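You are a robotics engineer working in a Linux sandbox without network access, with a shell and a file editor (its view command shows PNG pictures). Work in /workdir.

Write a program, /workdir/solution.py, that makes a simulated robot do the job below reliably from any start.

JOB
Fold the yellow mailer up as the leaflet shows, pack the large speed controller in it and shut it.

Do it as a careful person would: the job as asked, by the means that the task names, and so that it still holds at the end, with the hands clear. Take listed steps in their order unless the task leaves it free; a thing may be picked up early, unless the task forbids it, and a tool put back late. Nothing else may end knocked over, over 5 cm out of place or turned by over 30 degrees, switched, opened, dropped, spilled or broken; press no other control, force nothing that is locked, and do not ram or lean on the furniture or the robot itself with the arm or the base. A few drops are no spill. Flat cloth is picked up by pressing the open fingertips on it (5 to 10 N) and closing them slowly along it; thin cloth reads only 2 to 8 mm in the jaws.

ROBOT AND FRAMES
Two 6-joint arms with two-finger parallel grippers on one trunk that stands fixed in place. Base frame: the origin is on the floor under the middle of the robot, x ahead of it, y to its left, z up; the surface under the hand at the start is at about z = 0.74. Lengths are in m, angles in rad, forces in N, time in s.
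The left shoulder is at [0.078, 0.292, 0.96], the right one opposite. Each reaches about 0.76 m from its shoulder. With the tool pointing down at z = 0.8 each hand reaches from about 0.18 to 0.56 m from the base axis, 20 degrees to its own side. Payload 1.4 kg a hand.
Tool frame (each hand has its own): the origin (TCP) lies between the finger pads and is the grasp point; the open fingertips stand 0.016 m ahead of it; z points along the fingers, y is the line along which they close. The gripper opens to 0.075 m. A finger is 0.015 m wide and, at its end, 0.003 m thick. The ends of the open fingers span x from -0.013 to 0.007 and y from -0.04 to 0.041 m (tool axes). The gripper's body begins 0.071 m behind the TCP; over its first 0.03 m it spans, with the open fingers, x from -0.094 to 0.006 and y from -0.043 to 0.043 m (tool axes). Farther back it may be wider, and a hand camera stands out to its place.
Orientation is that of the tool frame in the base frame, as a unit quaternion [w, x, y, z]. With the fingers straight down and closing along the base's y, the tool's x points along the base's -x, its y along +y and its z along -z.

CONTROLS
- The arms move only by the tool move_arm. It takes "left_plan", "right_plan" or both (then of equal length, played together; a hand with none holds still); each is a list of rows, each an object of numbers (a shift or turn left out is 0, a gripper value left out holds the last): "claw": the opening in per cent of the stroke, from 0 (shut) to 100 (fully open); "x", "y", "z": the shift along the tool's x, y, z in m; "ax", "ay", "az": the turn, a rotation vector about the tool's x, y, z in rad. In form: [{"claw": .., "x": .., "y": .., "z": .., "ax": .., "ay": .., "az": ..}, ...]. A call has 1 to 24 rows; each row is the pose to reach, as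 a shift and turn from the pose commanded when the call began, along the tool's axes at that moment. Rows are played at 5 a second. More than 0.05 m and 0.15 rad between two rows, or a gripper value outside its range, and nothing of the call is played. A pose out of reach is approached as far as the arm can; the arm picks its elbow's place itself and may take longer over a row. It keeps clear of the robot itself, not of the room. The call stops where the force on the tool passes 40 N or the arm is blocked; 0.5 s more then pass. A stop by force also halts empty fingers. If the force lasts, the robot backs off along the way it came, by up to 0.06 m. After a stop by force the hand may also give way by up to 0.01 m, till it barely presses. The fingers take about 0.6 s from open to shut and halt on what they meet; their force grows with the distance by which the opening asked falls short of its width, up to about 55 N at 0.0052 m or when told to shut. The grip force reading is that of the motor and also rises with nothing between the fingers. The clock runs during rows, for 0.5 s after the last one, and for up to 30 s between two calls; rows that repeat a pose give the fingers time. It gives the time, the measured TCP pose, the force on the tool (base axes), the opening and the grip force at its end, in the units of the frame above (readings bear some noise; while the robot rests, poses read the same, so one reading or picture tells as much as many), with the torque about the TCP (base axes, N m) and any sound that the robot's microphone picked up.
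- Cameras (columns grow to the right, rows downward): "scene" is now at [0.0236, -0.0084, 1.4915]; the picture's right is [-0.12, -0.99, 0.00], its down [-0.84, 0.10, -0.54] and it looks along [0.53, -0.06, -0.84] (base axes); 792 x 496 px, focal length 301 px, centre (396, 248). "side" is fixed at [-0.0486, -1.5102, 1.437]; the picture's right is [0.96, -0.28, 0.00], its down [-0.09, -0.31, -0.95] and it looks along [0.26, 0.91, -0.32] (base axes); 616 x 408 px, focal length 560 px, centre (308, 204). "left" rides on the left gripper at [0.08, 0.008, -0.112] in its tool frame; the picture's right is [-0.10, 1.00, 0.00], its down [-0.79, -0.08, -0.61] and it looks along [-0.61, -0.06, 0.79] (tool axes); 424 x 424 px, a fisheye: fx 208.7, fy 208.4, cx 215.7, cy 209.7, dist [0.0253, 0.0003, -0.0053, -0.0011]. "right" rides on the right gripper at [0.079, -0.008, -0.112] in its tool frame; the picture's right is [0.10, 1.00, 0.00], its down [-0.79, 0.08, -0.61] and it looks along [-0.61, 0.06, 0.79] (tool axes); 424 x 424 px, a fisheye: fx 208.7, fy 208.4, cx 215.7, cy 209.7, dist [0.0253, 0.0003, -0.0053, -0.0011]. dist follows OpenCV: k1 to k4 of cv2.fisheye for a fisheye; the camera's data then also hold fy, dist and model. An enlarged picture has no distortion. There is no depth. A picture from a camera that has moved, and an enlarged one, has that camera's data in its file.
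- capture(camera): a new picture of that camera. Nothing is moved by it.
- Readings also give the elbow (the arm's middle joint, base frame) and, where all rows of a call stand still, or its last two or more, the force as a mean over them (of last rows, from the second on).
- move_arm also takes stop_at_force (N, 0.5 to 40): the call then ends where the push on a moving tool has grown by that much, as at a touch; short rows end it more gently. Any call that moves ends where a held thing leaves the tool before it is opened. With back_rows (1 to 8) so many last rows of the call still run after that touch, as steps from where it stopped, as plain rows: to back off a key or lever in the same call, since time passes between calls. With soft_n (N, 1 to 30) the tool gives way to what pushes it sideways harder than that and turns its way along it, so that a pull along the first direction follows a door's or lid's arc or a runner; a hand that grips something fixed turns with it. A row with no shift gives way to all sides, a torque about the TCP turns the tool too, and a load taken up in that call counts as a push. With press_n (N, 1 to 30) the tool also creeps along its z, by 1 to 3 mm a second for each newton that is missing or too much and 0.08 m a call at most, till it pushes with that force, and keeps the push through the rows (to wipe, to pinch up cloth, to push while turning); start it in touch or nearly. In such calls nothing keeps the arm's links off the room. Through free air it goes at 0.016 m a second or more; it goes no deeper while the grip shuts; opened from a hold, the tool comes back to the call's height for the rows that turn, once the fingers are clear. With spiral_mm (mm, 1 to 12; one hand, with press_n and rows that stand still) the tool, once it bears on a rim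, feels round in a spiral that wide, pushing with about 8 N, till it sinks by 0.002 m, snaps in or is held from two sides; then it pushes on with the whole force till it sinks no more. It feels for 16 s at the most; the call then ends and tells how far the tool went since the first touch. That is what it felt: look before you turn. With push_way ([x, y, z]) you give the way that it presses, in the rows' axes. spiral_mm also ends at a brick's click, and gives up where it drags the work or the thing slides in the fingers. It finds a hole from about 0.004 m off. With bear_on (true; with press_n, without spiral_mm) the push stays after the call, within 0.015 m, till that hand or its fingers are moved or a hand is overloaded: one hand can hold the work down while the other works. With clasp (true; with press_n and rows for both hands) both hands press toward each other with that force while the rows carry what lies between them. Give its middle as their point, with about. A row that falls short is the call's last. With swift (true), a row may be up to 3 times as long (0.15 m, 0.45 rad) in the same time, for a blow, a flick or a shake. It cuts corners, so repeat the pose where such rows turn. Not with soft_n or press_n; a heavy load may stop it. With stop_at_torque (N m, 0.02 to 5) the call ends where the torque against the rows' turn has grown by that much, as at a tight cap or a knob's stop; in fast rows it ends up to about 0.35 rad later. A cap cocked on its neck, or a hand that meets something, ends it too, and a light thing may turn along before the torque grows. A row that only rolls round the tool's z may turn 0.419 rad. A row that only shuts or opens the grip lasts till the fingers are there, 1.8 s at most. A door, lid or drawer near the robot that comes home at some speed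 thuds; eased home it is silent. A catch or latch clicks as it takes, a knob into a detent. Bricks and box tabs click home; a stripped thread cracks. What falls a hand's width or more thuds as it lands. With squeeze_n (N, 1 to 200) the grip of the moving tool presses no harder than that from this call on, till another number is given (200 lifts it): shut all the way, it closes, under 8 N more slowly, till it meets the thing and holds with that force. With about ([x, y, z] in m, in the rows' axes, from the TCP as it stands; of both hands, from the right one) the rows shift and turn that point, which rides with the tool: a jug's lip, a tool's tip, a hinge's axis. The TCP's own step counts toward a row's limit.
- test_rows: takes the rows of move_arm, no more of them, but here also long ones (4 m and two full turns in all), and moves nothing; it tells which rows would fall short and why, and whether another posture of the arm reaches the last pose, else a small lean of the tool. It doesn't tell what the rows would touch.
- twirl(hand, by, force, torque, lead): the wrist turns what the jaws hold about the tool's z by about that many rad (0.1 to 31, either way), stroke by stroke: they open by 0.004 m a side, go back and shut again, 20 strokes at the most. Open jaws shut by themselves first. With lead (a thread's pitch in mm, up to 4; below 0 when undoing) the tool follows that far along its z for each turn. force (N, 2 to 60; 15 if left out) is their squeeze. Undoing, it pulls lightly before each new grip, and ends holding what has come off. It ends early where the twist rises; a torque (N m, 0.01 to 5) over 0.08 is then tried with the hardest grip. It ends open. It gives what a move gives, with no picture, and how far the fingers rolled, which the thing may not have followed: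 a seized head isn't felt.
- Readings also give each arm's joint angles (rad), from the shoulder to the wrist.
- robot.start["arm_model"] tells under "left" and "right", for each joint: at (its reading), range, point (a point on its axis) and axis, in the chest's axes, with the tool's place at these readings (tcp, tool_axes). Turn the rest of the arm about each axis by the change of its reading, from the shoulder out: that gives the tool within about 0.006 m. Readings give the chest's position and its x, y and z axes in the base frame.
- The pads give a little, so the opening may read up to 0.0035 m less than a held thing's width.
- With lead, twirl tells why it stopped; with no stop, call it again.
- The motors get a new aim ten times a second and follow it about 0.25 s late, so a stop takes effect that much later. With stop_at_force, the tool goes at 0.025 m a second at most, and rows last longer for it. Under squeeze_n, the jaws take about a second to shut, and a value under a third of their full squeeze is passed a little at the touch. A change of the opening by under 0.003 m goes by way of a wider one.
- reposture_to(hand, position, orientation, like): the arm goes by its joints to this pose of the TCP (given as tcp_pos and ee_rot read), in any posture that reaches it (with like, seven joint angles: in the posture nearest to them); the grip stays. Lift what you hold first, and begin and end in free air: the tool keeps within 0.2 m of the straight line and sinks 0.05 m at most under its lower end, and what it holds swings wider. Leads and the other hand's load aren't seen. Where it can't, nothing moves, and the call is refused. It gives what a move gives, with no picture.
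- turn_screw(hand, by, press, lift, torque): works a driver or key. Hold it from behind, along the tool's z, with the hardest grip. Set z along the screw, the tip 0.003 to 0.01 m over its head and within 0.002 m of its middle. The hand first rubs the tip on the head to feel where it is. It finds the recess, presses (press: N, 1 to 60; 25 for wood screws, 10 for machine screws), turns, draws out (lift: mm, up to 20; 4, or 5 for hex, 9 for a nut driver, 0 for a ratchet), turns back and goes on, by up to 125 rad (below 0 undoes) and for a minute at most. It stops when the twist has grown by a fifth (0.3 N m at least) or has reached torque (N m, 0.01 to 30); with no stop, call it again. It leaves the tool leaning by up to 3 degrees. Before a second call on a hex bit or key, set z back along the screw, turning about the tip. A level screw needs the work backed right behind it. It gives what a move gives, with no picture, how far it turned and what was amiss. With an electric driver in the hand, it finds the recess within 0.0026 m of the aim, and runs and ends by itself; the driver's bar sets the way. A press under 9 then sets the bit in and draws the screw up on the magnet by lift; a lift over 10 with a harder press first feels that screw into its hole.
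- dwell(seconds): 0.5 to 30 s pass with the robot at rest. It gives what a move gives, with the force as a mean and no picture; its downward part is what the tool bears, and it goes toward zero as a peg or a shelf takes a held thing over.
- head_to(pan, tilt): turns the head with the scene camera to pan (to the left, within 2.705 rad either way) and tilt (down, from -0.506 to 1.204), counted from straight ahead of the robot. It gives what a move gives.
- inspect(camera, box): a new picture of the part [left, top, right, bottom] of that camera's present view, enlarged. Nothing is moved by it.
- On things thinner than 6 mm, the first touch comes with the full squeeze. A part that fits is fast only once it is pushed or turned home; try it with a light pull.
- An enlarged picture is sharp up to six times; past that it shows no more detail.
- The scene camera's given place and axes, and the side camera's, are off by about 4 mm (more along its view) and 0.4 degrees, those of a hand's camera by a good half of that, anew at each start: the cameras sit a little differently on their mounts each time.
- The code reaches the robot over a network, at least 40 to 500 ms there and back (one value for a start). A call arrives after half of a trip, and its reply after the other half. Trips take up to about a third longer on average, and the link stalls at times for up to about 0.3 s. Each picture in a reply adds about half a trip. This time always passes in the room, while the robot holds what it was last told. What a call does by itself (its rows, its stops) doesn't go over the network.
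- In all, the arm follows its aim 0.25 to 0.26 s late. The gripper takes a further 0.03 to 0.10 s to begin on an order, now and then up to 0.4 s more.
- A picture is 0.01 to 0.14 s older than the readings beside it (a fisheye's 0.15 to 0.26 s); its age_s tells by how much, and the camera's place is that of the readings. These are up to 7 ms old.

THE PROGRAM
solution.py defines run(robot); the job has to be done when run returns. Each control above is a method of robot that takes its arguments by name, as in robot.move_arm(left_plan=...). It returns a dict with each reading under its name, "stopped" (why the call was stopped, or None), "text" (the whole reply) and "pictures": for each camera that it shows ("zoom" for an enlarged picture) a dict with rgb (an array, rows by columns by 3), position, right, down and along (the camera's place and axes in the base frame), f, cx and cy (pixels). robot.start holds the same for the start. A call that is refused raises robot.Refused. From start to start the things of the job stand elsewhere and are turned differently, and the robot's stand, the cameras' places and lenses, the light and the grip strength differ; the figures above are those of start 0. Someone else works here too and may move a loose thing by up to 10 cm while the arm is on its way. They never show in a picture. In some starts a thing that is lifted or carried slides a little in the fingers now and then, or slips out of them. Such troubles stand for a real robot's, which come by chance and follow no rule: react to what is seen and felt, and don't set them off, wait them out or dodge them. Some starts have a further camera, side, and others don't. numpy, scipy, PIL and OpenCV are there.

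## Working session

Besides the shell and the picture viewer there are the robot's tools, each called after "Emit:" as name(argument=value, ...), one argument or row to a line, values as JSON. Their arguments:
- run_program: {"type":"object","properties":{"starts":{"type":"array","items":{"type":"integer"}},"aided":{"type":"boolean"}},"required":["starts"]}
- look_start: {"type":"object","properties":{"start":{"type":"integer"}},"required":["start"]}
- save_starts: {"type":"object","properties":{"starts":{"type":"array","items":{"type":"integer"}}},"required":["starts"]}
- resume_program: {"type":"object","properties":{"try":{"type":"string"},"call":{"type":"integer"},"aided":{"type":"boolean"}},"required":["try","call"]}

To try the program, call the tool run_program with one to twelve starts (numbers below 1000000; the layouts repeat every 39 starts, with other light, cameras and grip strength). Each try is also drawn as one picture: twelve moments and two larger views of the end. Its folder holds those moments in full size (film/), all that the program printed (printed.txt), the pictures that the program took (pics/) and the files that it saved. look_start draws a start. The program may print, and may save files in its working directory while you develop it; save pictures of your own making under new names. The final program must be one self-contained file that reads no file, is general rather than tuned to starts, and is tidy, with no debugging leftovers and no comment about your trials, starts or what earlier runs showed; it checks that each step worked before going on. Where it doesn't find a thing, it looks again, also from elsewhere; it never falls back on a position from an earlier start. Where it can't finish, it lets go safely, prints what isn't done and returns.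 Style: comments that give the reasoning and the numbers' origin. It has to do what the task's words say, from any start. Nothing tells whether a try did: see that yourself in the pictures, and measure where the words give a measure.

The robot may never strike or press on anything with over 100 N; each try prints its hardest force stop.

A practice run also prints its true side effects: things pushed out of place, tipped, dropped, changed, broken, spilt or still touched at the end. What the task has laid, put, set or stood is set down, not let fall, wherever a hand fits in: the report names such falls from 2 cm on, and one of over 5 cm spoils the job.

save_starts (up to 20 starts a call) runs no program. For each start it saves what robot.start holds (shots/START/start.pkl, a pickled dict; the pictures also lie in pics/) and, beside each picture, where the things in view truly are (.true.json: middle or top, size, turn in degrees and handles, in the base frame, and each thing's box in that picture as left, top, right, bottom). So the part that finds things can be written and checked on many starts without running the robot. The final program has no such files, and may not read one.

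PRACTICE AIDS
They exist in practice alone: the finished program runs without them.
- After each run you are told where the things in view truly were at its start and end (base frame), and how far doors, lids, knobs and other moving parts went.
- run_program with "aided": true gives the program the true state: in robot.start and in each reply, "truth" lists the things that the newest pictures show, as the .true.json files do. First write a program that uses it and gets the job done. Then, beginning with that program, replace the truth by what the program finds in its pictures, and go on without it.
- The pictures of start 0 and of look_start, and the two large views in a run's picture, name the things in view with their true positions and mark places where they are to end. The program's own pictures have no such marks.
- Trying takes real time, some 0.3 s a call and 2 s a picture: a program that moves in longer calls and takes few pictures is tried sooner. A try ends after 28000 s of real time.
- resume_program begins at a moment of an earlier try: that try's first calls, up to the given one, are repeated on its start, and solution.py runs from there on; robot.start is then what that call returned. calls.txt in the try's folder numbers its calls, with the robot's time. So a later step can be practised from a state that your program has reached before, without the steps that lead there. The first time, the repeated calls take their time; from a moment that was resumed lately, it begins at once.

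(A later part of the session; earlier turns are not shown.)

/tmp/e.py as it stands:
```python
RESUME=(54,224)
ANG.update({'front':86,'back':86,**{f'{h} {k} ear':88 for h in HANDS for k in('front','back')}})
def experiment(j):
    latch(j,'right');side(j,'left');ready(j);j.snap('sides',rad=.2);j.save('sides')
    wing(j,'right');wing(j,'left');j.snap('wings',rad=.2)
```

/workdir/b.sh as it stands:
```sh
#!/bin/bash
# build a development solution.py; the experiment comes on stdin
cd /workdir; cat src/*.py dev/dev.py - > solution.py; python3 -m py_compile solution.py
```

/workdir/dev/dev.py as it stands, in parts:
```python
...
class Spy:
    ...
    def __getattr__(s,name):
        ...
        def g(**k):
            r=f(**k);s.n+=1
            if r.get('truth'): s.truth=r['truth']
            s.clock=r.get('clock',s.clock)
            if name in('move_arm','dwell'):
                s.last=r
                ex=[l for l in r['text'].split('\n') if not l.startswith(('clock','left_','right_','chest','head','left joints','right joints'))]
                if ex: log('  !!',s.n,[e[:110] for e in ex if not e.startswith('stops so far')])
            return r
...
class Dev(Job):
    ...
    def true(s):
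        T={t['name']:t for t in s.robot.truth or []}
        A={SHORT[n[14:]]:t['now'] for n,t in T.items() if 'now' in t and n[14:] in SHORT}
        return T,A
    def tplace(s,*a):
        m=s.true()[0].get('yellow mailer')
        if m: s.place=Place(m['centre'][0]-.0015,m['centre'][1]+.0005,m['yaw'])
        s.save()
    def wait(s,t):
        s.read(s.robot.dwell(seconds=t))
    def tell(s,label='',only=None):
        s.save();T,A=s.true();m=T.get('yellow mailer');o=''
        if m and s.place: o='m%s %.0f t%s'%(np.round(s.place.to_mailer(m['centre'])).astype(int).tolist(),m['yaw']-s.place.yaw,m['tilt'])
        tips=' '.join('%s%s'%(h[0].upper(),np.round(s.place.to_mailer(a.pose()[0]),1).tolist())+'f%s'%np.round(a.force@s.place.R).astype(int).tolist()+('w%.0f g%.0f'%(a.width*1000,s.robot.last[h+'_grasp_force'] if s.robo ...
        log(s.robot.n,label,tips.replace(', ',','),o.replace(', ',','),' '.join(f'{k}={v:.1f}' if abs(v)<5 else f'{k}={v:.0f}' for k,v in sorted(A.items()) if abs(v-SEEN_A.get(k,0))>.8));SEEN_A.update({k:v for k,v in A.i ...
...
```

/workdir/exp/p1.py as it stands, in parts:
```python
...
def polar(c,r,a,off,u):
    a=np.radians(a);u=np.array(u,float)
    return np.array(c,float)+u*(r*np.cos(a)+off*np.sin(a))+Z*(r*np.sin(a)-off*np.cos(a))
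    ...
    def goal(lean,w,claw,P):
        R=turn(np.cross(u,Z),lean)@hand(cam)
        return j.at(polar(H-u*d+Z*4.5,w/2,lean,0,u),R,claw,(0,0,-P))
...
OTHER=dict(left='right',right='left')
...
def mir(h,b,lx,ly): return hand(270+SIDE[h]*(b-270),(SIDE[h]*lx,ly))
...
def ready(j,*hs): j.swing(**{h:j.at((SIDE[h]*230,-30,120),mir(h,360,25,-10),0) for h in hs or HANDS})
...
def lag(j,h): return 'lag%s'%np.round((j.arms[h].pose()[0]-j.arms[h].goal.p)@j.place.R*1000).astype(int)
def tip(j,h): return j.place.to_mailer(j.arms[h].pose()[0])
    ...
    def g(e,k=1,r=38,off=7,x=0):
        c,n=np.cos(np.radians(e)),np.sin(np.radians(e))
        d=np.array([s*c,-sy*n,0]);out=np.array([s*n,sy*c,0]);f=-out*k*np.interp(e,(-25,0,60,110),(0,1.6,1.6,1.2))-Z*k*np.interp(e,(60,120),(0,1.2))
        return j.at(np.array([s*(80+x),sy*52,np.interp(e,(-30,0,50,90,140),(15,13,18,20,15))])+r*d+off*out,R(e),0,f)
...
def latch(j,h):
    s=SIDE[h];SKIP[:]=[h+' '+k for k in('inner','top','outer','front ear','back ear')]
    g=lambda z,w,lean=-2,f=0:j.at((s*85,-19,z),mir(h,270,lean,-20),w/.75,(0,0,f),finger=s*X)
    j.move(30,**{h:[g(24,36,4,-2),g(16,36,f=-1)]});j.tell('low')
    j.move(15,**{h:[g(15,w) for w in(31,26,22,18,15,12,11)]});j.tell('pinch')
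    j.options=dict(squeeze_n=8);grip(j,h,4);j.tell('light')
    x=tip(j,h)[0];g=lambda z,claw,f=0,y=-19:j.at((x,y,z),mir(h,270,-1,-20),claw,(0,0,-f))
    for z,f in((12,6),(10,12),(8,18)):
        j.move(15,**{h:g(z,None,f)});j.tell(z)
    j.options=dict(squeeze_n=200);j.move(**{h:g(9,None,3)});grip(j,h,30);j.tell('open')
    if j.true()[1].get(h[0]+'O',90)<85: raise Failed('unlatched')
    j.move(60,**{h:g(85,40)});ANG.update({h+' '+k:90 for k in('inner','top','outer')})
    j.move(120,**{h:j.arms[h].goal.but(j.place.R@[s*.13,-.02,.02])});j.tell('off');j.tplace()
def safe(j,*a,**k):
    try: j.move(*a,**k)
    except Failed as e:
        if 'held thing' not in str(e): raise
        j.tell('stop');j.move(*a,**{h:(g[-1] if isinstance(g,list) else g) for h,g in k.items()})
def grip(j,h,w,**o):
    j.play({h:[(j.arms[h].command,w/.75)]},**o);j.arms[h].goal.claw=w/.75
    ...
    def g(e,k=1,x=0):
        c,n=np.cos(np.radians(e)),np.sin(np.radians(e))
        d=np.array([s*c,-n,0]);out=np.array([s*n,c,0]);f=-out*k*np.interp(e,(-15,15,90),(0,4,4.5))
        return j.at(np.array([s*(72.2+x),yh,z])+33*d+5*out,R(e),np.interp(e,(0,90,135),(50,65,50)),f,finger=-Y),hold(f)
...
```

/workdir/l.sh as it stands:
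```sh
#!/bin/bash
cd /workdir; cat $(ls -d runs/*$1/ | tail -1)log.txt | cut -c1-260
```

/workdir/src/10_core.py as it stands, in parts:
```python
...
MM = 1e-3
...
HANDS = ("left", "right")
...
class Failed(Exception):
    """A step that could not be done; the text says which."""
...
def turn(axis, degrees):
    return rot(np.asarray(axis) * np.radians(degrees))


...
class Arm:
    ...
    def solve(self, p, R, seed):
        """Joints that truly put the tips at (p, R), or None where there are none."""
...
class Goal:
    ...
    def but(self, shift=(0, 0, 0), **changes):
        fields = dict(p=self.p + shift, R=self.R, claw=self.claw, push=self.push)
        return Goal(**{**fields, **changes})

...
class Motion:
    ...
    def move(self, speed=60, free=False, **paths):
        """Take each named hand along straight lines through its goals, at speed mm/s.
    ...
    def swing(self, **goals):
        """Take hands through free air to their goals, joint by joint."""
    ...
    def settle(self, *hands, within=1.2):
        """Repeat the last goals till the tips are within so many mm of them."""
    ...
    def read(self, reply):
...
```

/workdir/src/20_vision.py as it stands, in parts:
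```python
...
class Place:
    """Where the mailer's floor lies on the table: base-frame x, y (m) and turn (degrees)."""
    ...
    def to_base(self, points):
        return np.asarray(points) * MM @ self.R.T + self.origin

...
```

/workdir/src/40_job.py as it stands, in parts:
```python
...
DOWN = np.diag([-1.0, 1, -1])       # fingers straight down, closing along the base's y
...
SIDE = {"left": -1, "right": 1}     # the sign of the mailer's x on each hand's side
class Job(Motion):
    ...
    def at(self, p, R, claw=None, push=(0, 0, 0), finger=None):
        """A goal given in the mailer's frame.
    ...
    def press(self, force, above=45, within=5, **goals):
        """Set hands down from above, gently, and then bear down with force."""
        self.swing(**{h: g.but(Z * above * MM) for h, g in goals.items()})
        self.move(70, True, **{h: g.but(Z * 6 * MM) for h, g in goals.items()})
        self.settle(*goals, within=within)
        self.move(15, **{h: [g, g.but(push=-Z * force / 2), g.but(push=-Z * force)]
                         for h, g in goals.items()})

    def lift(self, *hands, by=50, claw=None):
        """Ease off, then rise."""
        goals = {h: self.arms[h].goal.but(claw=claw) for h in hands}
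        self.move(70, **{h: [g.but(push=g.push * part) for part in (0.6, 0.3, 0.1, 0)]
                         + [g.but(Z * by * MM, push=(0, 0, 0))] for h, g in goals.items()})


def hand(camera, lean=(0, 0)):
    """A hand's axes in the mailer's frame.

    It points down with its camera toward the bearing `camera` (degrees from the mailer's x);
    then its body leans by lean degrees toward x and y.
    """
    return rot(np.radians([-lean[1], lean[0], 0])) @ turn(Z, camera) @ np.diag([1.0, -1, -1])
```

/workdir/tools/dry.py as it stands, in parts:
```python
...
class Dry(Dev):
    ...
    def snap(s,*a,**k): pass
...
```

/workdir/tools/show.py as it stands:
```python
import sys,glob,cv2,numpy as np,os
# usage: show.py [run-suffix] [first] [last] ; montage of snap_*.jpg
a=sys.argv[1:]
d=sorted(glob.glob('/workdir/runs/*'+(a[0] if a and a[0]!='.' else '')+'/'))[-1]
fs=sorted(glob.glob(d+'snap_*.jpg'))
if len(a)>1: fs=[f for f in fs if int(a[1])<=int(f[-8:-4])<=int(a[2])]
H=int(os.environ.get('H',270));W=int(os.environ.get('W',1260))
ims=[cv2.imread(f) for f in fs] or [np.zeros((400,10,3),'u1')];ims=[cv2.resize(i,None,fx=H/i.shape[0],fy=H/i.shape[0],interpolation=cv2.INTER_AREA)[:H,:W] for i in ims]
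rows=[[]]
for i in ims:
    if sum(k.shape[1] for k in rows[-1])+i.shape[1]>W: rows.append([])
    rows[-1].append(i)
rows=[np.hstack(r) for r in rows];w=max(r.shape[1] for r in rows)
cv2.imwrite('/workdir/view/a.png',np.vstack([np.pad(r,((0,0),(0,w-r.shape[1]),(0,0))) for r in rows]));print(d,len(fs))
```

```bash
cd /workdir; ./l.sh | cut -c1-170; python3 tools/show.py
```

```text
225 low L[-168.2,-25.0,106.0]f[1,3,0] R[67.7,-19.9,17.0]f[5,-4,3]w36 g0 m[0,2,1] 0 t0 B=86 F=86 lI=6 lfe=81 rI=52 rO=89 rT=98 rbe=89 rfe=89 rw=-4.5
  !! 226 ['stopped in row 9 (right hand): the held thing left the tool; the commanded pose is now the measured one']
228 pinch R[72.5,-17.3,17.3]f[-2,2,-1]w11 g3 m[-6,4,1] 0 t0 rI=107 rO=90 rT=70
229 light R[72.5,-17.4,17.2]f[0,-1,0]w9 g8 m[-6,5,2] 0 t0 rI=110 rT=70
230 12 R[71.5,-16.6,17.4]f[5,-3,8]w9 g9 m[-6,5,1] 0 t0 rI=109 rT=71
  !! 231 ['heard: click']
231 10 R[68.7,-16.2,16.4]f[0,1,14]w9 g10 m[-6,5,1] 0 t0 rI=100 rT=80
232 8 R[69.8,-19.4,7.5]f[-2,1,16]w9 g10 m[-5,4,1] 0 t0 rI=97 rT=84
234 open R[80.4,-19.2,8.0]f[-3,2,0]w30 g0 m[-6,3,1] 0 t0 
236 off R[200.0,-37.7,106.6]f[-3,3,0]w30 g0 m[-5,3,1] -1 t0 lbe=86
244 nb L[-67.9,60.7,31.0]f[0,6,-2] R[31.3,-19.8,6.8]f[-2,1,16] m[1,2,1] 0 t0 
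245  L[-67.6,-78.9,25.2]f[-2,1,3] m[1,2,1] 0 t0 lfe=82
246 nf L[-68.5,-75.3,26.3]f[0,-5,2] m[1,2,1] 0 t0 F=92 lfe=83
247  L[-150.4,-78.4,42.1]f[2,-3,0] m[1,2,1] 0 t0 
253 under L[-172.0,-26.4,20.1]f[-4,1,-2]w44 g0 m[2,2,1] 0 t0 lI=8
254 up L[-76.0,-24.8,110.8]f[-2,4,0]w44 g0 m[2,2,1] 0 t0 F=90 lI=15 lO=76 lT=8 lbe=87 lfe=88
255 rest L[-169.2,-25.4,113.4]f[3,-3,1]w44 g0 m[2,2,1] 0 t0 lI=9 lT=1.3 lfe=88
257 210 lag[ 4.4  0.1 -5.9] L[-65.7,-18.2,37.0]f[-1,0,5]w36 g0 R[30.2,-20.2,7.1]f[0,0,16] m[2,2,1] 0 t0 lI=27 lO=90 lT=98 lbe=89 lfe=90
259 lifted L[-65.3,-18.5,36.5]f[2,1,5]w36 g1 R[164.6,-28.8,105.5]f[-2,4,-1] m[2,2,1] 0 t0 
260 low L[-65.0,-13.6,14.9]f[-2,-2,2]w36 g1 m[2,2,1] 0 t0 lI=51
  !! 261 ['stopped in row 10 (left hand): the held thing left the tool; the commanded pose is now the measured one']
263 pinch L[-76.4,-13.6,15.3]f[1,4,-1]w11 g2 m[3,-1,1] -1 t0 lI=108 lT=70
264 light L[-77.6,-13.3,15.3]f[3,3,0]w9 g19 m[3,-1,2] -1 t0 lI=111 lO=90 lT=69
265 12 L[-75.7,-13.8,15.0]f[2,3,12]w9 g20 m[3,-1,1] -1 t0 
266 10 L[-75.5,-14.1,14.7]f[1,2,17]w9 g20 m[3,-1,1] -1 t0 
267 8 L[-76.0,-16.0,14.0]f[-2,1,19]w9 g20 m[3,-1,1] -1 t0 lI=109 lT=71
  !! 269 ["left hand out of reach, approached as far as the arm can: row 1 (row 1: the arm can't take that pose from this"]
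EXC [('experiment', 980), ('side', 939), ('latch', 949), ('grip', 959), ('play', 352)] Failed('a hand fell short')
/workdir/runs/055_start28/ 0
```

```bash
cd /workdir; sed -i "s/\[e\[:110\] for e in ex/[e[:330 if 'reach' in e else 45 if 'held thing' in e else 110] for e in ex/" dev/dev.py; sed -i 's/cut -c1-260/cut -c1-360/' l.sh; python3 - <<'E'
p='exp/p1.py';s=open(p).read()
a=s.index("    j.move(30,**{h:[g(24,36,4,-2)");b=s.index("def safe(")
s=s[:a]+'''    j.move(30,**{h:[g(24,36,4,-2),g(16,36,f=-1)]});j.tell('low')
    j.move(15,**{h:[g(16,w) for w in(31,26,22,18,15,13)]+[g(15,9,f=-3),g(12,9,f=-7),g(8,9,f=-10)]});j.tell('pinch')
    x=tip(j,h)[0];g=lambda z,claw,f=0,dx=0:j.at((x+s*dx,-19,z),mir(h,270,0,-20),claw,(0,0,-f))
    j.move(**{h:g(10,20)});j.tell('open');j.move(20,**{h:g(10,100,dx=8)});j.move(60,**{h:g(75,100,dx=8)});j.tell('up')
    if j.true()[1].get(h[0]+'O',90)<85: raise Failed('unlatched')
    grip(j,h,0);j.move(40,True,**{h:g(65,0)});j.settle(h)
    j.move(15,**{h:[g(59,0),g(59,0,5),g(59,0,10)]});j.tell('ridge')
    j.lift(h,by=30);ANG.update({h+' '+k:90 for k in('inner','top','outer')})
    j.move(120,**{h:j.arms[h].goal.but(j.place.R@[s*.13,-.02,.02])});j.tell('off');j.tplace()
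'''+s[b:]
open(p,'w').write(s)
E
sed -i "s/(54,224)/(55,259)/; s/latch(j,'right');side(j,'left')/latch(j,'left')/" /tmp/e.py; cat exp/p1.py /tmp/e.py | ./b.sh
```

```text
(no output)
```

Emit:
resume_program(
  try="055_start28",
  call=259,
  aided=true,
)

```text
start 28: the program ran to its end; ended at 732 s after 47 calls; force stops 0; side effects: none; picture: runs/056_start28/film.png
truly, at the start (base frame, m): yellow mailer middle [0.406, 0.127, 0.741], turned -70.0 degrees; large speed controller middle [0.524, -0.156, 0.758], turned 98.0 degrees; yellow mailer inside top [0.41, 0.128, 0.743], turned -70.0 degrees; blue plug middle [0.372, -0.531, 0.746], turned -180.0 degrees; orange plug middle [0.317, -0.531, 0.746], turned -180.0 degrees; blue lead middle [0.375, -0.415, 0.743]; orange lead middle [0.32, -0.415, 0.743]; red plug middle [0.262, -0.529, 0.746], turned -180.0 degrees; red lead middle [0.265, -0.415, 0.743]; yellow mailer left front ear middle [0.299, 0.197, 0.741], turned to -0.0 degrees (shut 90.0, open 0.0); yellow mailer left outer wall middle [0.369, 0.23, 0.741], turned to -0.0 degrees (shut 90.0, open 0.0); yellow mailer front wall middle [0.333, 0.1, 0.741], turned to 0.0 degrees (shut 90.0, open 0.0); blue plug middle [0.372, -0.298, 0.746], turned 0.0 degrees; yellow mailer left wall top middle [0.359, 0.258, 0.741], turned to -0.0 degrees (shut 90.0, open 0.0); orange plug middle [0.317, -0.298, 0.746], turned 0.0 degrees; yellow mailer left inner wall middle [0.349, 0.285, 0.741], turned to -0.0 degrees (shut 90.0, open 0.0)
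truly, at the end (base frame, m): yellow mailer middle [0.399, 0.053, 0.741], turned -88.0 degrees; large speed controller middle [0.524, -0.156, 0.758], turned 98.0 degrees; yellow mailer inside top [0.403, 0.053, 0.743], turned -88.0 degrees; blue plug middle [0.372, -0.298, 0.746], turned 0.0 degrees; yellow mailer right wall top middle [0.401, -0.027, 0.795], turned to 82.9 degrees (shut 90.0, open 0.0); orange plug middle [0.317, -0.298, 0.746], turned 0.0 degrees; yellow mailer left wall top middle [0.396, 0.133, 0.795], turned to 82.7 degrees (shut 90.0, open 0.0); yellow mailer right lid wing middle [0.438, -0.016, 0.846], turned to 94.0 degrees (shut 90.0, open 0.0); yellow mailer right front ear middle [0.372, -0.028, 0.767], turned to 89.4 degrees (shut 90.0, open 0.0); yellow mailer right outer wall middle [0.401, -0.03, 0.768], turned to 89.5 degrees (shut 90.0, open 0.0); yellow mailer left lid wing middle [0.433, 0.125, 0.846], turned to 93.2 degrees (shut 90.0, open 0.0); yellow mailer right inner wall middle [0.401, -0.023, 0.77], turned to 96.2 degrees (shut 90.0, open 0.0); yellow mailer left outer wall middle [0.396, 0.137, 0.768], turned to 89.5 degrees (shut 90.0, open 0.0); yellow mailer left front ear middle [0.367, 0.132, 0.767], turned to 89.4 degrees (shut 90.0, open 0.0); yellow mailer left inner wall middle [0.397, 0.129, 0.77], turned to 96.5 degrees (shut 90.0, open 0.0); red plug middle [0.262, -0.301, 0.746], turned 0.0 degrees
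truly, parts that move: yellow mailer left front ear turns from 90 (shut) to 0 (open) degrees: -0 at the start, -0 to 89.6 on the way, 89.4 at the end; yellow mailer left outer wall turns from 90 (shut) to 0 (open) degrees: -0 at the start, -0 to 90.1 on the way, 89.5 at the end; yellow mailer front wall turns from 90 (shut) to 0 (open) degrees: 0 at the start, 0 to 91.5 on the way, 89.9 at the end; yellow mailer left wall top turns from 90 (shut) to 0 (open) degrees: -0 at the start, -0 to 98.7 on the way, 82.7 at the end; yellow mailer left inner wall turns from 90 (shut) to 0 (open) degrees: -0 at the start, -0 to 98.2 on the way, 96.5 at the end; yellow mailer right front ear turns from 90 (shut) to 0 (open) degrees: 89.2 at the start, 89.2 to 89.8 on the way, 89.4 at the end; yellow mailer right wall top turns from 90 (shut) to 0 (open) degrees: 98.2 at the start, 69.6 to 98.2 on the way, 82.9 at the end; yellow mailer right inner wall turns from 90 (shut) to 0 (open) degrees: 29 at the start, 29 to 110.4 on the way, 96.2 at the end
```

```bash
cd /workdir; ./l.sh; python3 tools/show.py
```

```text
260 low L[-65.0,-13.5,14.7]f[-2,-3,2]w36 g0 R[164.8,-29.0,105.2]f[-4,4,0] m[2,2,1] 0 t0 B=86 F=90 lI=51 lO=90 lT=99 lbe=90 lfe=90 rO=90 rT=83 rfe=89 rw=-4.6
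  !! 261 ['heard: click']
261 pinch L[-74.2,-8.3,10.1]f[1,0,12]w9 g8 m[6,5,1] -1 t0 lI=98 lT=82 rI=96
262 open L[-75.2,-12.8,6.4]f[2,4,-2]w16 g0 m[6,5,1] -1 t0 lI=97
264 up L[-84.8,-13.2,71.3]f[-1,1,-2]w75 g0 m[13,6,1] 0 t0 
270 ridge L[-82.5,-30.1,43.2]f[0,0,1] m[13,6,1] 0 t0 
272 off L[-204.5,-38.1,106.0]f[1,2,-1] m[13,6,1] 0 t0 
275 snap sides L[-227.7,-25.1,121.1]f[1,-2,0] R[229.0,-31.0,120.7]f[-1,2,0] m[1,2,1] 0 t0 
CHECKPOINT sides call 275 t 659.0
282 ready L[-40.9,-6.4,6.0]f[0,-3,23] R[100.0,91.7,87.0]f[1,2,1]w38 g0 m[1,2,1] 0 t0 
283 45 lag[-3 -9 -2] R[96.7,46.8,86.7]f[3,7,-3]w43 g0 m[1,2,1] 0 t0 B=92 rw=49
284 90 lag[-6 -2  2] R[71.9,43.0,92.6]f[2,4,-3]w48 g0 m[1,2,1] 0 t0 rw=102
285 135 lag[-3 14  9] L[-38.7,-7.0,6.1]f[-1,-1,22] R[49.6,60.0,101.0]f[4,-6,2]w37 g0 m[1,2,1] 0 t0 B=83 lid=-3.2 rw=142
286 pinch R[47.1,51.8,97.9]f[0,-3,2]w14 g1 m[1,2,1] 0 t0 B=85 lid=1.8 rw=159
288 rest R[109.7,29.7,91.1]f[-2,4,-3]w54 g0 m[1,2,1] 0 t0 B=88 rw=94
296 ready L[-98.7,94.3,91.8]f[-2,5,-1]w38 g0 R[37.9,-11.1,7.9]f[-1,2,13] m[3,6,1] 2 t0 lid=-0.9
297 45 lag[ 8 -8 -1] L[-92.2,47.0,87.9]f[-2,6,-2]w43 g0 m[3,6,1] 2 t0 B=90 lw=58
298 90 lag[10  0  2] L[-68.5,45.0,92.1]f[-3,5,-2]w48 g0 m[3,6,1] 2 t0 lid=1.2 lw=102
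299 135 lag[ 6 17  9] L[-46.6,63.2,100.7]f[-1,-4,2]w38 g0 m[3,6,1] 2 t0 B=84 lid=-4.0 lw=143
300 pinch L[-46.4,54.2,99.6]f[2,-4,2]w10 g2 m[3,6,1] 2 t0 B=87 flap=1.4 lid=2.6 lw=166
302 rest L[-112.9,36.3,94.6]f[2,-3,1]w55 g0 m[3,6,1] 2 t0 lw=93
306 snap wings L[-232.9,-29.5,117.0]f[1,3,-1] R[226.0,-41.3,121.5]f[-2,3,0] m[1,1,1] 0 t0 
/workdir/runs/056_start28/ 2
```

View /workdir/view/a.png

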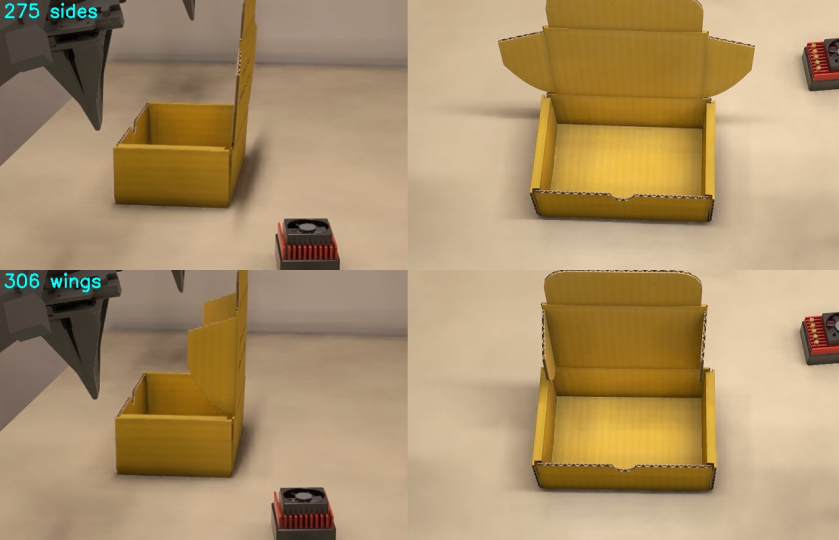

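```bash
cd /workdir; cat >> exp/p1.py <<'E'
def lidpt(a,l,off=0): return polar((0,51.5,54.4),l,90+a,off,Y)
def flappt(a,f,r,off=0): return polar(lidpt(a,99.6),r,90+a+f,off,Y)
def ridge_holder(j,o,P=0): return j.at((SIDE[o]*81,-3,61),mir(o,360,60,0),80,(0,0,-P))
def flap(j,h):
    s=SIDE[h];o=OTHER[h];SKIP[:]=[o+' top',o+' outer']
    j.press(16,above=30,within=1.5,**{o:ridge_holder(j,o)});j.tell('holder')
    g=lambda a,lean,w,up=0,f=0:j.at(lidpt(a,99.6)+[s*35,0,up],mir(h,360,0,lean),w/.75,(0,f,0),finger=-Y)
    j.swing(**{h:g(0,-20,60,65).but(j.place.R@[s*.1,-.03,0])})
    j.move(80,True,**{h:[g(0,-20,60,60).but(j.place.R@[0,-.025,0]),g(0,-20,60).but(j.place.R@[0,-.012,0])]});j.tell('fork');SKIP[:]+=['flap','lid']
    j.move(40,**{h:[g(0,-20,45),g(0,-25,25),g(-2,-35,8,f=1)]});j.tell()
    j.move(60,**{h:[g(-6,-55,8,f=2),g(-10,-75,8,f=3)]});j.tell('bent');j.wait(1)
    j.move(60,**{h:[g(-3,-60,25),g(3,-45,50),g(3,-45,60).but(j.place.R@[0,-.055,.035])]});j.tell('rest');ANG['flap']=45
def shut(j,h):
    s=SIDE[h];o=OTHER[h]
    def g(a,f,r=30,k=1,off=2,w=0):
        A,B=flappt(a,f,r,off),lidpt(a,70,2);d=B-A;lean=-np.degrees(np.arctan2(d[2],d[1]))
        arms=np.array([A-lidpt(a,0),A-lidpt(a,99.6)])*MM
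        F=np.linalg.solve(np.c_[-arms[:,2],arms[:,1]],[.28*min(1,a/20),.22*min(1,a/20)])
        return j.at(A+[s*30,0,0],mir(h,360,0,min(lean,-5)),min(75,max(w,np.linalg.norm(d)))/.75,k*np.r_[0,F],finger=-Y)
    j.move(80,True,**{h:[j.arms[h].goal.but(Z*.02),g(0,43,40,off=22,w=65),g(0,43,40,off=6,w=65)]});j.tell('over')
    for S in(((6,54,39),(15,66,38)),((25,85,36),(33,100,33)),((42,114,30),(50,118,29)),((60,118,28),(70,118,28))):
        ANG.update(lid=S[-1][0],flap=S[-1][1])
        j.move(30,**{h:[g(*a) for a in S]});j.snap('%s %s'%(S[-1],lag(j,h)),('side',),at=(0,0,80),rad=.15)
    top=lambda a,w,F,l=70:j.at(lidpt(a,l,2)+[s*30,0,0],mir(h,360,0,-35),w/.75,(0,0,-F),finger=Y)
    j.move(20,**{h:[top(71,45,3),top(73,62,3)]});j.tell('released')
    j.move(30,**{h:[top(80,70,5),top(91,70,9)]});j.snap('down',('side',),at=(0,0,80),rad=.15);j.wait(2)
    j.lift(h,by=70);j.tell('off');j.lift(o);ready(j);j.wait(5);j.snap('end')
E
cat > /tmp/e.py <<'E'
RESUME=(56,306)
ANG.update({'front':90,'back':88,**{f'{h} {k}':90 for h in HANDS for k in('front ear','back ear','outer','top','inner','wing')}})
def experiment(j):
    flap(j,'left');shut(j,'left')
E
cat exp/p1.py /tmp/e.py | ./b.sh; python3 tools/dry.py | tail -7
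```

```text
the left hand cannot reach [0.474, 0.086, 0.942] j.move(80,True,**{h:[j.arms[h].goal.but(Z*.02),g(0,43,40,off=22,w=65),g(0,43,40,off=6,w=65)]});j.tell('over')
```

```bash
cd /workdir; sed -i 's/mir(h,360,0,min(lean,-5))/mir(h,360,0,min(lean,np.interp(f,(66,110),(-20,-5))))/; s/off=22,w=65/off=22/; s/off=6,w=65/off=6/; s/min(75,max(w,np.linalg.norm(d)))/min(45,np.linalg.norm(d))/' exp/p1.py; cat exp/p1.py /tmp/e.py | ./b.sh; python3 tools/dry.py | tail -7
```

```text
dry done
```

Emit:
resume_program(
  try="056_start28",
  call=306,
  aided=true,
)

```text
start 28: the program ran to its end; ended at 794 s after 29 calls; force stops 0; side effects: return box lid is still touched; return box flap is still touched; picture: runs/057_start28/film.png
truly, at the start (base frame, m): yellow mailer middle [0.406, 0.127, 0.741], turned -70.0 degrees; large speed controller middle [0.524, -0.156, 0.758], turned 98.0 degrees; yellow mailer inside top [0.41, 0.128, 0.743], turned -70.0 degrees; blue plug middle [0.372, -0.531, 0.746], turned -180.0 degrees; orange plug middle [0.317, -0.531, 0.746], turned -180.0 degrees; blue lead middle [0.375, -0.415, 0.743]; orange lead middle [0.32, -0.415, 0.743]; red plug middle [0.262, -0.529, 0.746], turned -180.0 degrees; red lead middle [0.265, -0.415, 0.743]; yellow mailer left front ear middle [0.299, 0.197, 0.741], turned to -0.0 degrees (shut 90.0, open 0.0); yellow mailer left outer wall middle [0.369, 0.23, 0.741], turned to -0.0 degrees (shut 90.0, open 0.0); yellow mailer front wall middle [0.333, 0.1, 0.741], turned to 0.0 degrees (shut 90.0, open 0.0); blue plug middle [0.372, -0.298, 0.746], turned 0.0 degrees; yellow mailer left wall top middle [0.359, 0.258, 0.741], turned to -0.0 degrees (shut 90.0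, open 0.0); orange plug middle [0.317, -0.298, 0.746], turned 0.0 degrees; yellow mailer left inner wall middle [0.349, 0.285, 0.741], turned to -0.0 degrees (shut 90.0, open 0.0)
truly, at the end (base frame, m): yellow mailer middle [0.349, 0.194, 0.781], turned -96.0 degrees; large speed controller middle [0.524, -0.156, 0.758], turned 98.0 degrees; yellow mailer inside top [0.353, 0.194, 0.782], turned -96.0 degrees; yellow mailer tuck flap middle [0.367, 0.272, 0.929], turned to 3.5 degrees (shut 90.0, open 0.0); yellow mailer lid middle [0.388, 0.237, 0.869], turned to 17.5 degrees (shut 90.0, open 0.0); yellow mailer left lid wing middle [0.377, 0.299, 0.831], turned to 92.9 degrees (shut 90.0, open 0.0); yellow mailer left wall top middle [0.36, 0.289, 0.79], turned to 82.8 degrees (shut 90.0, open 0.0); yellow mailer right lid wing middle [0.363, 0.175, 0.897], turned to 93.9 degrees (shut 90.0, open 0.0); yellow mailer back wall middle [0.401, 0.201, 0.804], turned to 91.4 degrees (shut 90.0, open 0.0); yellow mailer left inner wall middle [0.358, 0.274, 0.769], turned to 96.3 degrees (shut 90.0, open 0.0); yellow mailer left outer wall middle [0.359, 0.28, 0.765], turned to 89.5 degrees (shut 90.0, open 0.0); yellow mailer left front ear middle [0.33, 0.279, 0.765], turned to 89.4 degrees (shut 90.0, open 0.0); yellow mailer front wall middle [0.3, 0.212, 0.804], turned to 90.8 degrees (shut 90.0, open 0.0); yellow mailer right wall top middle [0.344, 0.149, 0.866], turned to 83.0 degrees (shut 90.0, open 0.0); yellow mailer right inner wall middle [0.343, 0.14, 0.841], turned to 96.2 degrees (shut 90.0, open 0.0); yellow mailer right outer wall middle [0.342, 0.133, 0.844], turned to 89.5 degrees (shut 90.0, open 0.0)
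truly, parts that move: yellow mailer left front ear turns from 90 (shut) to 0 (open) degrees: -0 at the start, -0 to 89.6 on the way, 89.4 at the end; yellow mailer left outer wall turns from 90 (shut) to 0 (open) degrees: -0 at the start, -0 to 90.1 on the way, 89.5 at the end; yellow mailer front wall turns from 90 (shut) to 0 (open) degrees: 0 at the start, 0 to 91.4 on the way, 90.8 at the end; yellow mailer left wall top turns from 90 (shut) to 0 (open) degrees: -0 at the start, -0 to 98.7 on the way, 82.8 at the end; yellow mailer left inner wall turns from 90 (shut) to 0 (open) degrees: -0 at the start, -0 to 98.2 on the way, 96.3 at the end; yellow mailer left lid wing turns from 90 (shut) to 0 (open) degrees: 0.1 at the start, 0.1 to 166.4 on the way, 92.9 at the end; yellow mailer back wall turns from 90 (shut) to 0 (open) degrees: 86.1 at the start, 82.9 to 91.5 on the way, 91.4 at the end; yellow mailer right wall top turns from 90 (shut) to 0 (open) degrees: 83 at the start, 82.9 to 83 on the way, 83 at the end
```

```bash
cd /workdir; ./l.sh; H=210 python3 tools/show.py
```

```text
310 holder L[-233.5,-30.4,116.7]f[0,3,0] R[79.6,-3.5,64.3]f[-1,2,15]w60 g0 m[1,1,2] 0 t0 B=87 F=90 flap=1.3 lI=96 lO=90 lT=83 lfe=89 lid=1.3 lw=93 rI=96 rO=90 rT=83 rw=94
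312 fork L[-43.7,72.2,162.3]f[2,0,1]w60 g0 R[79.7,-3.6,64.4]f[0,2,16]w60 g0 m[1,1,3] 0 t1 
313  L[-41.8,60.9,157.5]f[2,1,3]w8 g5 R[81.1,-3.6,62.7]f[0,1,17]w60 g0 m[1,2,1] -1 t0 B=85 flap=26 lid=3.7
314 bent L[-36.4,78.5,158.8]f[0,0,4]w8 g2 R[82.0,-3.0,62.1]f[1,-1,15]w60 g0 m[-1,7,3] -4 t1 B=83 flap=74 lid=-0.7
316 rest L[-34.3,14.5,203.4]f[1,1,-1]w60 g0 R[82.5,-2.5,62.0]f[0,0,15]w60 g0 m[-2,7,3] -4 t1 flap=38 lid=1.3
317 over L[-32.9,51.7,191.7]f[4,4,2]w45 g0 R[82.6,-2.3,62.0]f[0,1,14]w60 g0 m[-2,7,3] -4 t1 
319 snap (15, 66, 38) lag[-3  5 -8] L[-33.2,14.4,157.8]f[3,4,2]w46 g1 R[110.7,-37.7,12.8]f[-1,0,6]w60 g0 m[-2,6,1] -3 t0 B=88 flap=51 lid=7
321 snap (33, 100, 33) lag[-3 44 28] L[-32.6,37.3,147.8]f[-3,-4,11]w44 g2 R[110.6,-37.7,12.8]f[1,1,3]w60 g0 m[-1,2,5] -2 t4 B=91 flap=39 lid=1.6
323 snap (50, 118, 29) lag[-3 38 15] L[-32.9,21.2,110.3]f[1,3,6]w33 g1 R[110.6,-37.7,12.8]f[0,0,4]w60 g0 m[0,-16,1] 3 t0 flap=53 lid=6
325 snap (70, 118, 28) lag[ 0 43 38] L[-30.4,15.7,107.9]f[-3,-3,12]w34 g3 R[110.6,-37.7,12.8]f[-1,0,4]w60 g0 m[1,-15,1] 3 t0 flap=64 lid=19
326 released L[-27.3,-22.8,68.4]f[0,1,8]w62 g0 R[110.6,-37.6,12.9]f[-1,1,4]w60 g0 m[2,-6,1] 2 t0 flap=38 lid=52
328 snap down L[-26.0,-20.5,70.2]f[-2,-3,26]w68 g0 R[110.7,-37.5,12.8]f[-1,0,3]w60 g0 m[2,-6,1] 2 t0 F=91 flap=45 lid=43
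330 off L[-38.9,-36.7,105.6]f[0,0,-3]w70 g0 R[110.7,-37.6,12.9]f[-1,-1,6]w60 g0 m[-4,-32,1] 1 t0 flap=39 lid=26
335 snap end L[-224.1,-7.2,132.1]f[1,2,4]w2 g55 R[230.6,-29.8,121.9]f[-1,4,-1] m[-142,-44,41] -8 t28 flap=3.5 lid=18
/workdir/runs/057_start28/ 6
```

View /workdir/view/a.png

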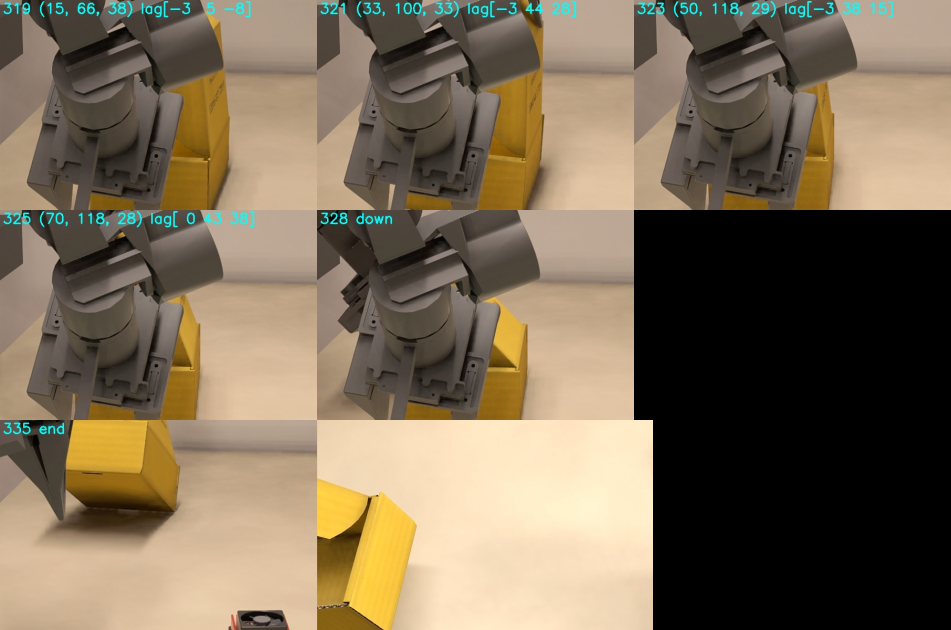

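```bash
cd /workdir; python3 - <<'E'
p='exp/p1.py';s=open(p).read()
s=s[:s.index('def ridge_holder')]+'''def tilted(h,th,lx=35): return turn(X,th)@mir(h,360,lx,0)
def flap(j,h,top=112):
    s=SIDE[h];SKIP[:]=[];H=np.array([s*20,58,154])
    g=lambda th,w,r=7,f=0:j.at(polar(H,r,90+th,0,Y),tilted(h,th),w/.75,(0,f*.2*min(1,th/30),-f))
    j.swing(**{h:g(8,50).but(j.place.R@[s*.1,0,.03])})
    j.move(80,True,**{h:[g(8,50).but(j.place.R@[s*.02,0,.02]),g(8,50)]});j.tell('fork');SKIP[:]=['flap','lid']
    grip(j,h,0);j.tell()
    j.move(70,**{h:[g(a,0,f=5) for a in(10,30,50,70)]});j.tell()
    j.move(70,**{h:[g(a,0,f=5) for a in(90,top)]});j.tell('bent');j.wait(1)
    j.move(70,**{h:[g(85,0,f=4),g(60,0,f=2),g(55,0)]});grip(j,h,30);j.tell()
    j.move(70,**{h:g(55,30,75)});j.tell('rest');ANG['flap']=55;j.tplace()
def shut(j,h):
    s=SIDE[h];A=j.true()[1];a0=A.get('B',88)+A.get('lid',0)-90;dy=-np.radians(A.get('B',88)-90)*53
    def g(a,f,r=30,F=0,off=4,w=None):
        A,B=flappt(a,f,r,off),lidpt(a,76,2);d=B-A;th=np.degrees(np.arctan2(d[2],d[1]))
        return j.at(A+[s*12,dy*max(0,1-a/30),0],tilted(h,max(th,np.interp(f,(60,120),(10,-10)))),(w or np.linalg.norm(d)-4)/.75,(0,0,-F),finger=-Y)
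    j.move(80,True,**{h:[j.arms[h].goal.but(Z*.02),g(a0,55,32,off=25,w=55),g(a0,55,32,off=8,w=55)]});j.tell('over')
    for S in(((a0,60,32,2,4,55),(2,75,32,4,4,52),(5,90,32,5,4,48)),((8,105,32,6,3,42),(10,120,30,7,2,36)),((12,122,28,7,2),),((25,122,28,7,2),(45,122,28,5,2)),((60,120,28,4,2),(70,118,28,4,2))):
        ANG.update(lid=S[-1][0],flap=S[-1][1])
        j.move(30,**{h:[g(*a) for a in S]});j.snap('%s %s'%(S[-1][:2],lag(j,h)),('side',),at=(0,0,90),rad=.17)
    top=lambda a,w,F,l=76:j.at(lidpt(a,l,4)+[s*12,0,0],tilted(h,35),w/.75,(0,0,-F),finger=Y)
    j.move(20,**{h:[top(71,40,3),top(73,60,3)]});j.tell('released')
    j.move(30,**{h:[top(80,65,5),top(91,65,9)]});j.snap('down',('side',),at=(0,0,90),rad=.17);j.wait(2)
    j.lift(h,by=70);j.tell('off');j.wait(5);j.snap('end',('side',),at=(0,0,90),rad=.17)
'''
open(p,'w').write(s)
E
cat exp/p1.py /tmp/e.py | ./b.sh; python3 tools/dry.py | tail -7
```

```text
the left hand cannot reach [0.448, 0.075, 0.895] j.move(70,**{h:[g(a,0,f=5) for a in(90,top)]});j.tell('bent');j.wait(1)
```

```bash
cd /workdir; cat > /tmp/w.py <<'E'
exec(open('tools/plan.py').read())
np.set_printoptions(precision=2)
print(ARMS['left'].limits.T)
for h in HANDS:
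  s=SIDE[h];a=ARMS[h]
  for lx in(15,35,50):
    pl=Place(.395,.055,-88);q=a.solve(np.array([.33,-.15*s,.85]),DOWN,a.q0);last=None
    for th in range(10,135,4):
        q=a.solve(pl.to_base((s*20,55,157)),pl.R@turn(X,th)@hand(270+s*90,(s*lx,0)),q)
        if q is None: break
        last=th,q
    print(h,lx,last)
E
python3 /tmp/w.py
```

```text
[[-2.51 -1.47  0.55 -1.47  0.1  -1.99]
 [ 2.95  1.99  2.98  1.47  3.04  1.99]]
left 15 (82, array([ 0.84,  0.58,  2.53, -1.42,  2.17, -1.44]))
left 35 (78, array([ 0.64,  0.49,  2.68, -1.46,  1.62, -1.44]))
left 50 (74, array([ 0.45,  0.44,  2.69, -1.4 ,  1.17, -1.43]))
right 15 (86, array([ 1.01,  0.78,  2.17, -1.32,  2.28, -1.49]))
right 35 (82, array([ 0.87,  0.66,  2.37, -1.38,  1.79, -1.46]))
right 50 (82, array([ 0.73,  0.66,  2.42, -1.46,  1.39, -1.48]))
```

```bash
cd /workdir; python3 - <<'E'
p='exp/p1.py';s=open(p).read()
s=s.replace("lx=35): return","lx=24): return").replace("top=112):\n    s=SIDE[h];SKIP[:]=[];H","top=79):\n    s=SIDE[h];SKIP[:]=[];H")
s=s.replace("polar(H,r,90+th,0,Y),tilted","polar(H+Y*np.interp(th,(30,79),(0,16)),r,90+th,0,Y),tilted").replace("in(10,30,50,70)","in(10,30,50)").replace("in(90,top)","in(65,top)")
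s=s.replace("[g(85,0,f=4),g(60,0,f=2),g(55,0)]","[g(60,0,f=4),g(45,0,f=2),g(40,0)]").replace("g(55,30,75)","g(40,30,75)").replace("ANG['flap']=55","ANG['flap']=42")
s=s.replace("g(a0,55,32,off=25,w=55),g(a0,55,32,off=8,w=55)","g(a0,42,55,off=20,w=48),g(a0,42,33,off=15,w=48),g(a0,42,33,off=8,w=48)").replace("((a0,60,32,2,4,55),(2,75,32,4,4,52),(5,90,32,5,4,48))","((3,48,33,0,4,48),(8,60,33,3,4,48)),((10,75,32,5,4,48),(10,90,32,6,4,48))").replace("(8,105,32,6,3,42),(10,120","(11,105,32,7,3,42),(12,120").replace("(60,120),(10,-10)","(60,120),(15,-10)")
open(p,'w').write(s)
E
cat exp/p1.py /tmp/e.py | ./b.sh; python3 tools/dry.py | tail -7
```

```text
BAD keep 159 deck 120 table 129 lim 0.06   j.move(70,**{h:[g(a,0,f=5) for a in(65,top)]});j.tell('bent'
dry done
```

```bash
cd /workdir; sed -i "s/flap(j,'left');shut(j,'left')/flap(j,'left',76);shut(j,'left')/" /tmp/e.py; cat exp/p1.py /tmp/e.py | ./b.sh
```

```text
(no output)
```

Emit:
resume_program(
  try="056_start28",
  call=306,
  aided=true,
)

```text
start 28: the program ran to its end; ended at 785 s after 29 calls; force stops 0; side effects: none; picture: runs/058_start28/film.png
truly, at the start (base frame, m): yellow mailer middle [0.406, 0.127, 0.741], turned -70.0 degrees; large speed controller middle [0.524, -0.156, 0.758], turned 98.0 degrees; yellow mailer inside top [0.41, 0.128, 0.743], turned -70.0 degrees; blue plug middle [0.372, -0.531, 0.746], turned -180.0 degrees; orange plug middle [0.317, -0.531, 0.746], turned -180.0 degrees; blue lead middle [0.375, -0.415, 0.743]; orange lead middle [0.32, -0.415, 0.743]; red plug middle [0.262, -0.529, 0.746], turned -180.0 degrees; red lead middle [0.265, -0.415, 0.743]; yellow mailer left front ear middle [0.299, 0.197, 0.741], turned to -0.0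 degrees (shut 90.0, open 0.0); yellow mailer left outer wall middle [0.369, 0.23, 0.741], turned to -0.0 degrees (shut 90.0, open 0.0); yellow mailer front wall middle [0.333, 0.1, 0.741], turned to 0.0 degrees (shut 90.0, open 0.0); blue plug middle [0.372, -0.298, 0.746], turned 0.0 degrees; yellow mailer left wall top middle [0.359, 0.258, 0.741], turned to -0.0 degrees (shut 90.0, open 0.0); orange plug middle [0.317, -0.298, 0.746], turned 0.0 degrees; yellow mailer left inner wall middle [0.349, 0.285, 0.741], turned to -0.0 degrees (shut 90.0, open 0.0)
truly, at the end (base frame, m): yellow mailer middle [0.456, 0.053, 0.741], turned -95.0 degrees; large speed controller middle [0.524, -0.156, 0.758], turned 98.0 degrees; yellow mailer inside top [0.46, 0.053, 0.743], turned -95.0 degrees; yellow mailer tuck flap middle [0.403, 0.057, 0.854], turned to 33.6 degrees (shut 90.0, open 0.0); yellow mailer front wall middle [0.405, 0.057, 0.768], turned to 90.3 degrees (shut 90.0, open 0.0); yellow mailer lid middle [0.466, 0.052, 0.824], turned to 52.5 degrees (shut 90.0, open 0.0); yellow mailer left lid wing middle [0.46, 0.124, 0.809], turned to 93.1 degrees (shut 90.0, open 0.0); yellow mailer left wall top middle [0.463, 0.133, 0.795], turned to 82.8 degrees (shut 90.0, open 0.0); yellow mailer right lid wing middle [0.448, -0.017, 0.809], turned to 93.9 degrees (shut 90.0, open 0.0); yellow mailer left inner wall middle [0.462, 0.129, 0.77], turned to 96.4 degrees (shut 90.0, open 0.0); yellow mailer left outer wall middle [0.463, 0.136, 0.768], turned to 89.5 degrees (shut 90.0, open 0.0); yellow mailer right wall top middle [0.449, -0.027, 0.795], turned to 82.9 degrees (shut 90.0, open 0.0); yellow mailer right inner wall middle [0.449, -0.023, 0.77], turned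 to 96.2 degrees (shut 90.0, open 0.0); yellow mailer right outer wall middle [0.449, -0.03, 0.768], turned to 89.5 degrees (shut 90.0, open 0.0); blue plug middle [0.372, -0.298, 0.746], turned 0.0 degrees; orange plug middle [0.317, -0.298, 0.746], turned 0.0 degrees
truly, parts that move: yellow mailer left front ear turns from 90 (shut) to 0 (open) degrees: -0 at the start, -0 to 89.4 on the way, 89.4 at the end; yellow mailer left outer wall turns from 90 (shut) to 0 (open) degrees: -0 at the start, -0 to 89.5 on the way, 89.5 at the end; yellow mailer front wall turns from 90 (shut) to 0 (open) degrees: 0 at the start, 0 to 90.3 on the way, 90.3 at the end; yellow mailer left wall top turns from 90 (shut) to 0 (open) degrees: -0 at the start, -0 to 82.8 on the way, 82.8 at the end; yellow mailer left inner wall turns from 90 (shut) to 0 (open) degrees: -0 at the start, -0 to 96.5 on the way, 96.4 at the end; yellow mailer right wall top turns from 90 (shut) to 0 (open) degrees: 82.9 at the start, 82.9 to 82.9 on the way, 82.9 at the end; yellow mailer right lid wing turns from 90 (shut) to 0 (open) degrees: 94 at the start, 93.9 to 94 on the way, 93.9 at the end; yellow mailer right outer wall turns from 90 (shut) to 0 (open) degrees: 89.5 at the start, 89.5 to 89.5 on the way, 89.5 at the end
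```

```bash
cd /workdir; ./l.sh; H=210 python3 tools/show.py
```

```text
308 fork L[-20.4,57.2,160.1]f[0,1,2]w50 g0 R[226.3,-42.2,121.0]f[-2,3,0] m[1,1,1] 0 t0 B=87 F=90 flap=1.3 lI=96 lO=90 lT=83 lid=1.3 lw=93 rO=90 rT=83 rw=94
309   m[1,10,2] 0 t0 flap=6 lid=4.8 rI=96
310  L[-18.7,63.4,157.9]f[-1,-1,8] m[1,11,5] -1 t4 flap=50 lid=8
311 bent L[-17.8,71.0,155.5]f[0,1,7] m[1,11,7] 0 t7 flap=80 lid=6
314  L[-21.5,63.9,158.8]f[-1,-2,0]w30 g0 m[0,11,1] 0 t0 flap=42 lid=0.7
315 rest L[-19.0,14.9,205.6]f[-1,1,-3]w30 g0 m[0,11,1] 0 t0 
316 over L[-13.2,63.2,187.0]f[3,6,2]w48 g0 m[1,1,1] 0 t0 
318 snap (8, 60) lag[-1  1 -6] L[-13.0,33.6,169.2]f[3,4,4]w48 g0 m[2,0,1] 0 t0 B=92 flap=54 lfe=89 lid=12
320 snap (10, 90) lag[ -1 -15  -6] L[-12.7,11.8,146.2]f[-1,-6,4]w48 g1 m[2,0,1] 0 t0 flap=69 lid=25
322 snap (12, 120) lag[-16  -9 -15] L[-28.1,16.9,115.6]f[-2,-6,2]w36 g1 m[-8,39,1] -7 t0 flap=56 lid=48
324 snap (12, 122) lag[-9  0 -7] L[-20.6,23.1,124.6]f[-1,0,1]w24 g0 m[-1,46,1] -7 t0 flap=50 lid=45
326 snap (45, 122) lag[-15 -17 -24] L[-26.8,-32.7,78.5]f[2,2,1]w24 g0 m[-2,41,22] -7 t24 flap=43 lid=73
328 snap (70, 118) lag[-14  -2 -18] L[-25.9,-33.3,52.1]f[-1,1,4]w26 g1 m[-1,38,29] -7 t32 flap=40 lid=86
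329 released L[-24.5,-48.3,48.8]f[0,1,4]w60 g0 m[1,39,28] -7 t31 flap=39 lid=84
331 snap down L[-18.6,-38.0,42.0]f[-1,-1,12]w65 g3 m[2,43,20] -7 t22 flap=28 lid=87
333 off L[-21.4,-42.2,103.6]f[0,0,-3]w64 g0 m[3,49,1] -7 t0 flap=34 lid=52
335 snap end L[-20.5,-42.1,104.4]f[-1,1,-2]w64 g0 m[3,49,1] -7 t0 
/workdir/runs/058_start28/ 8
```

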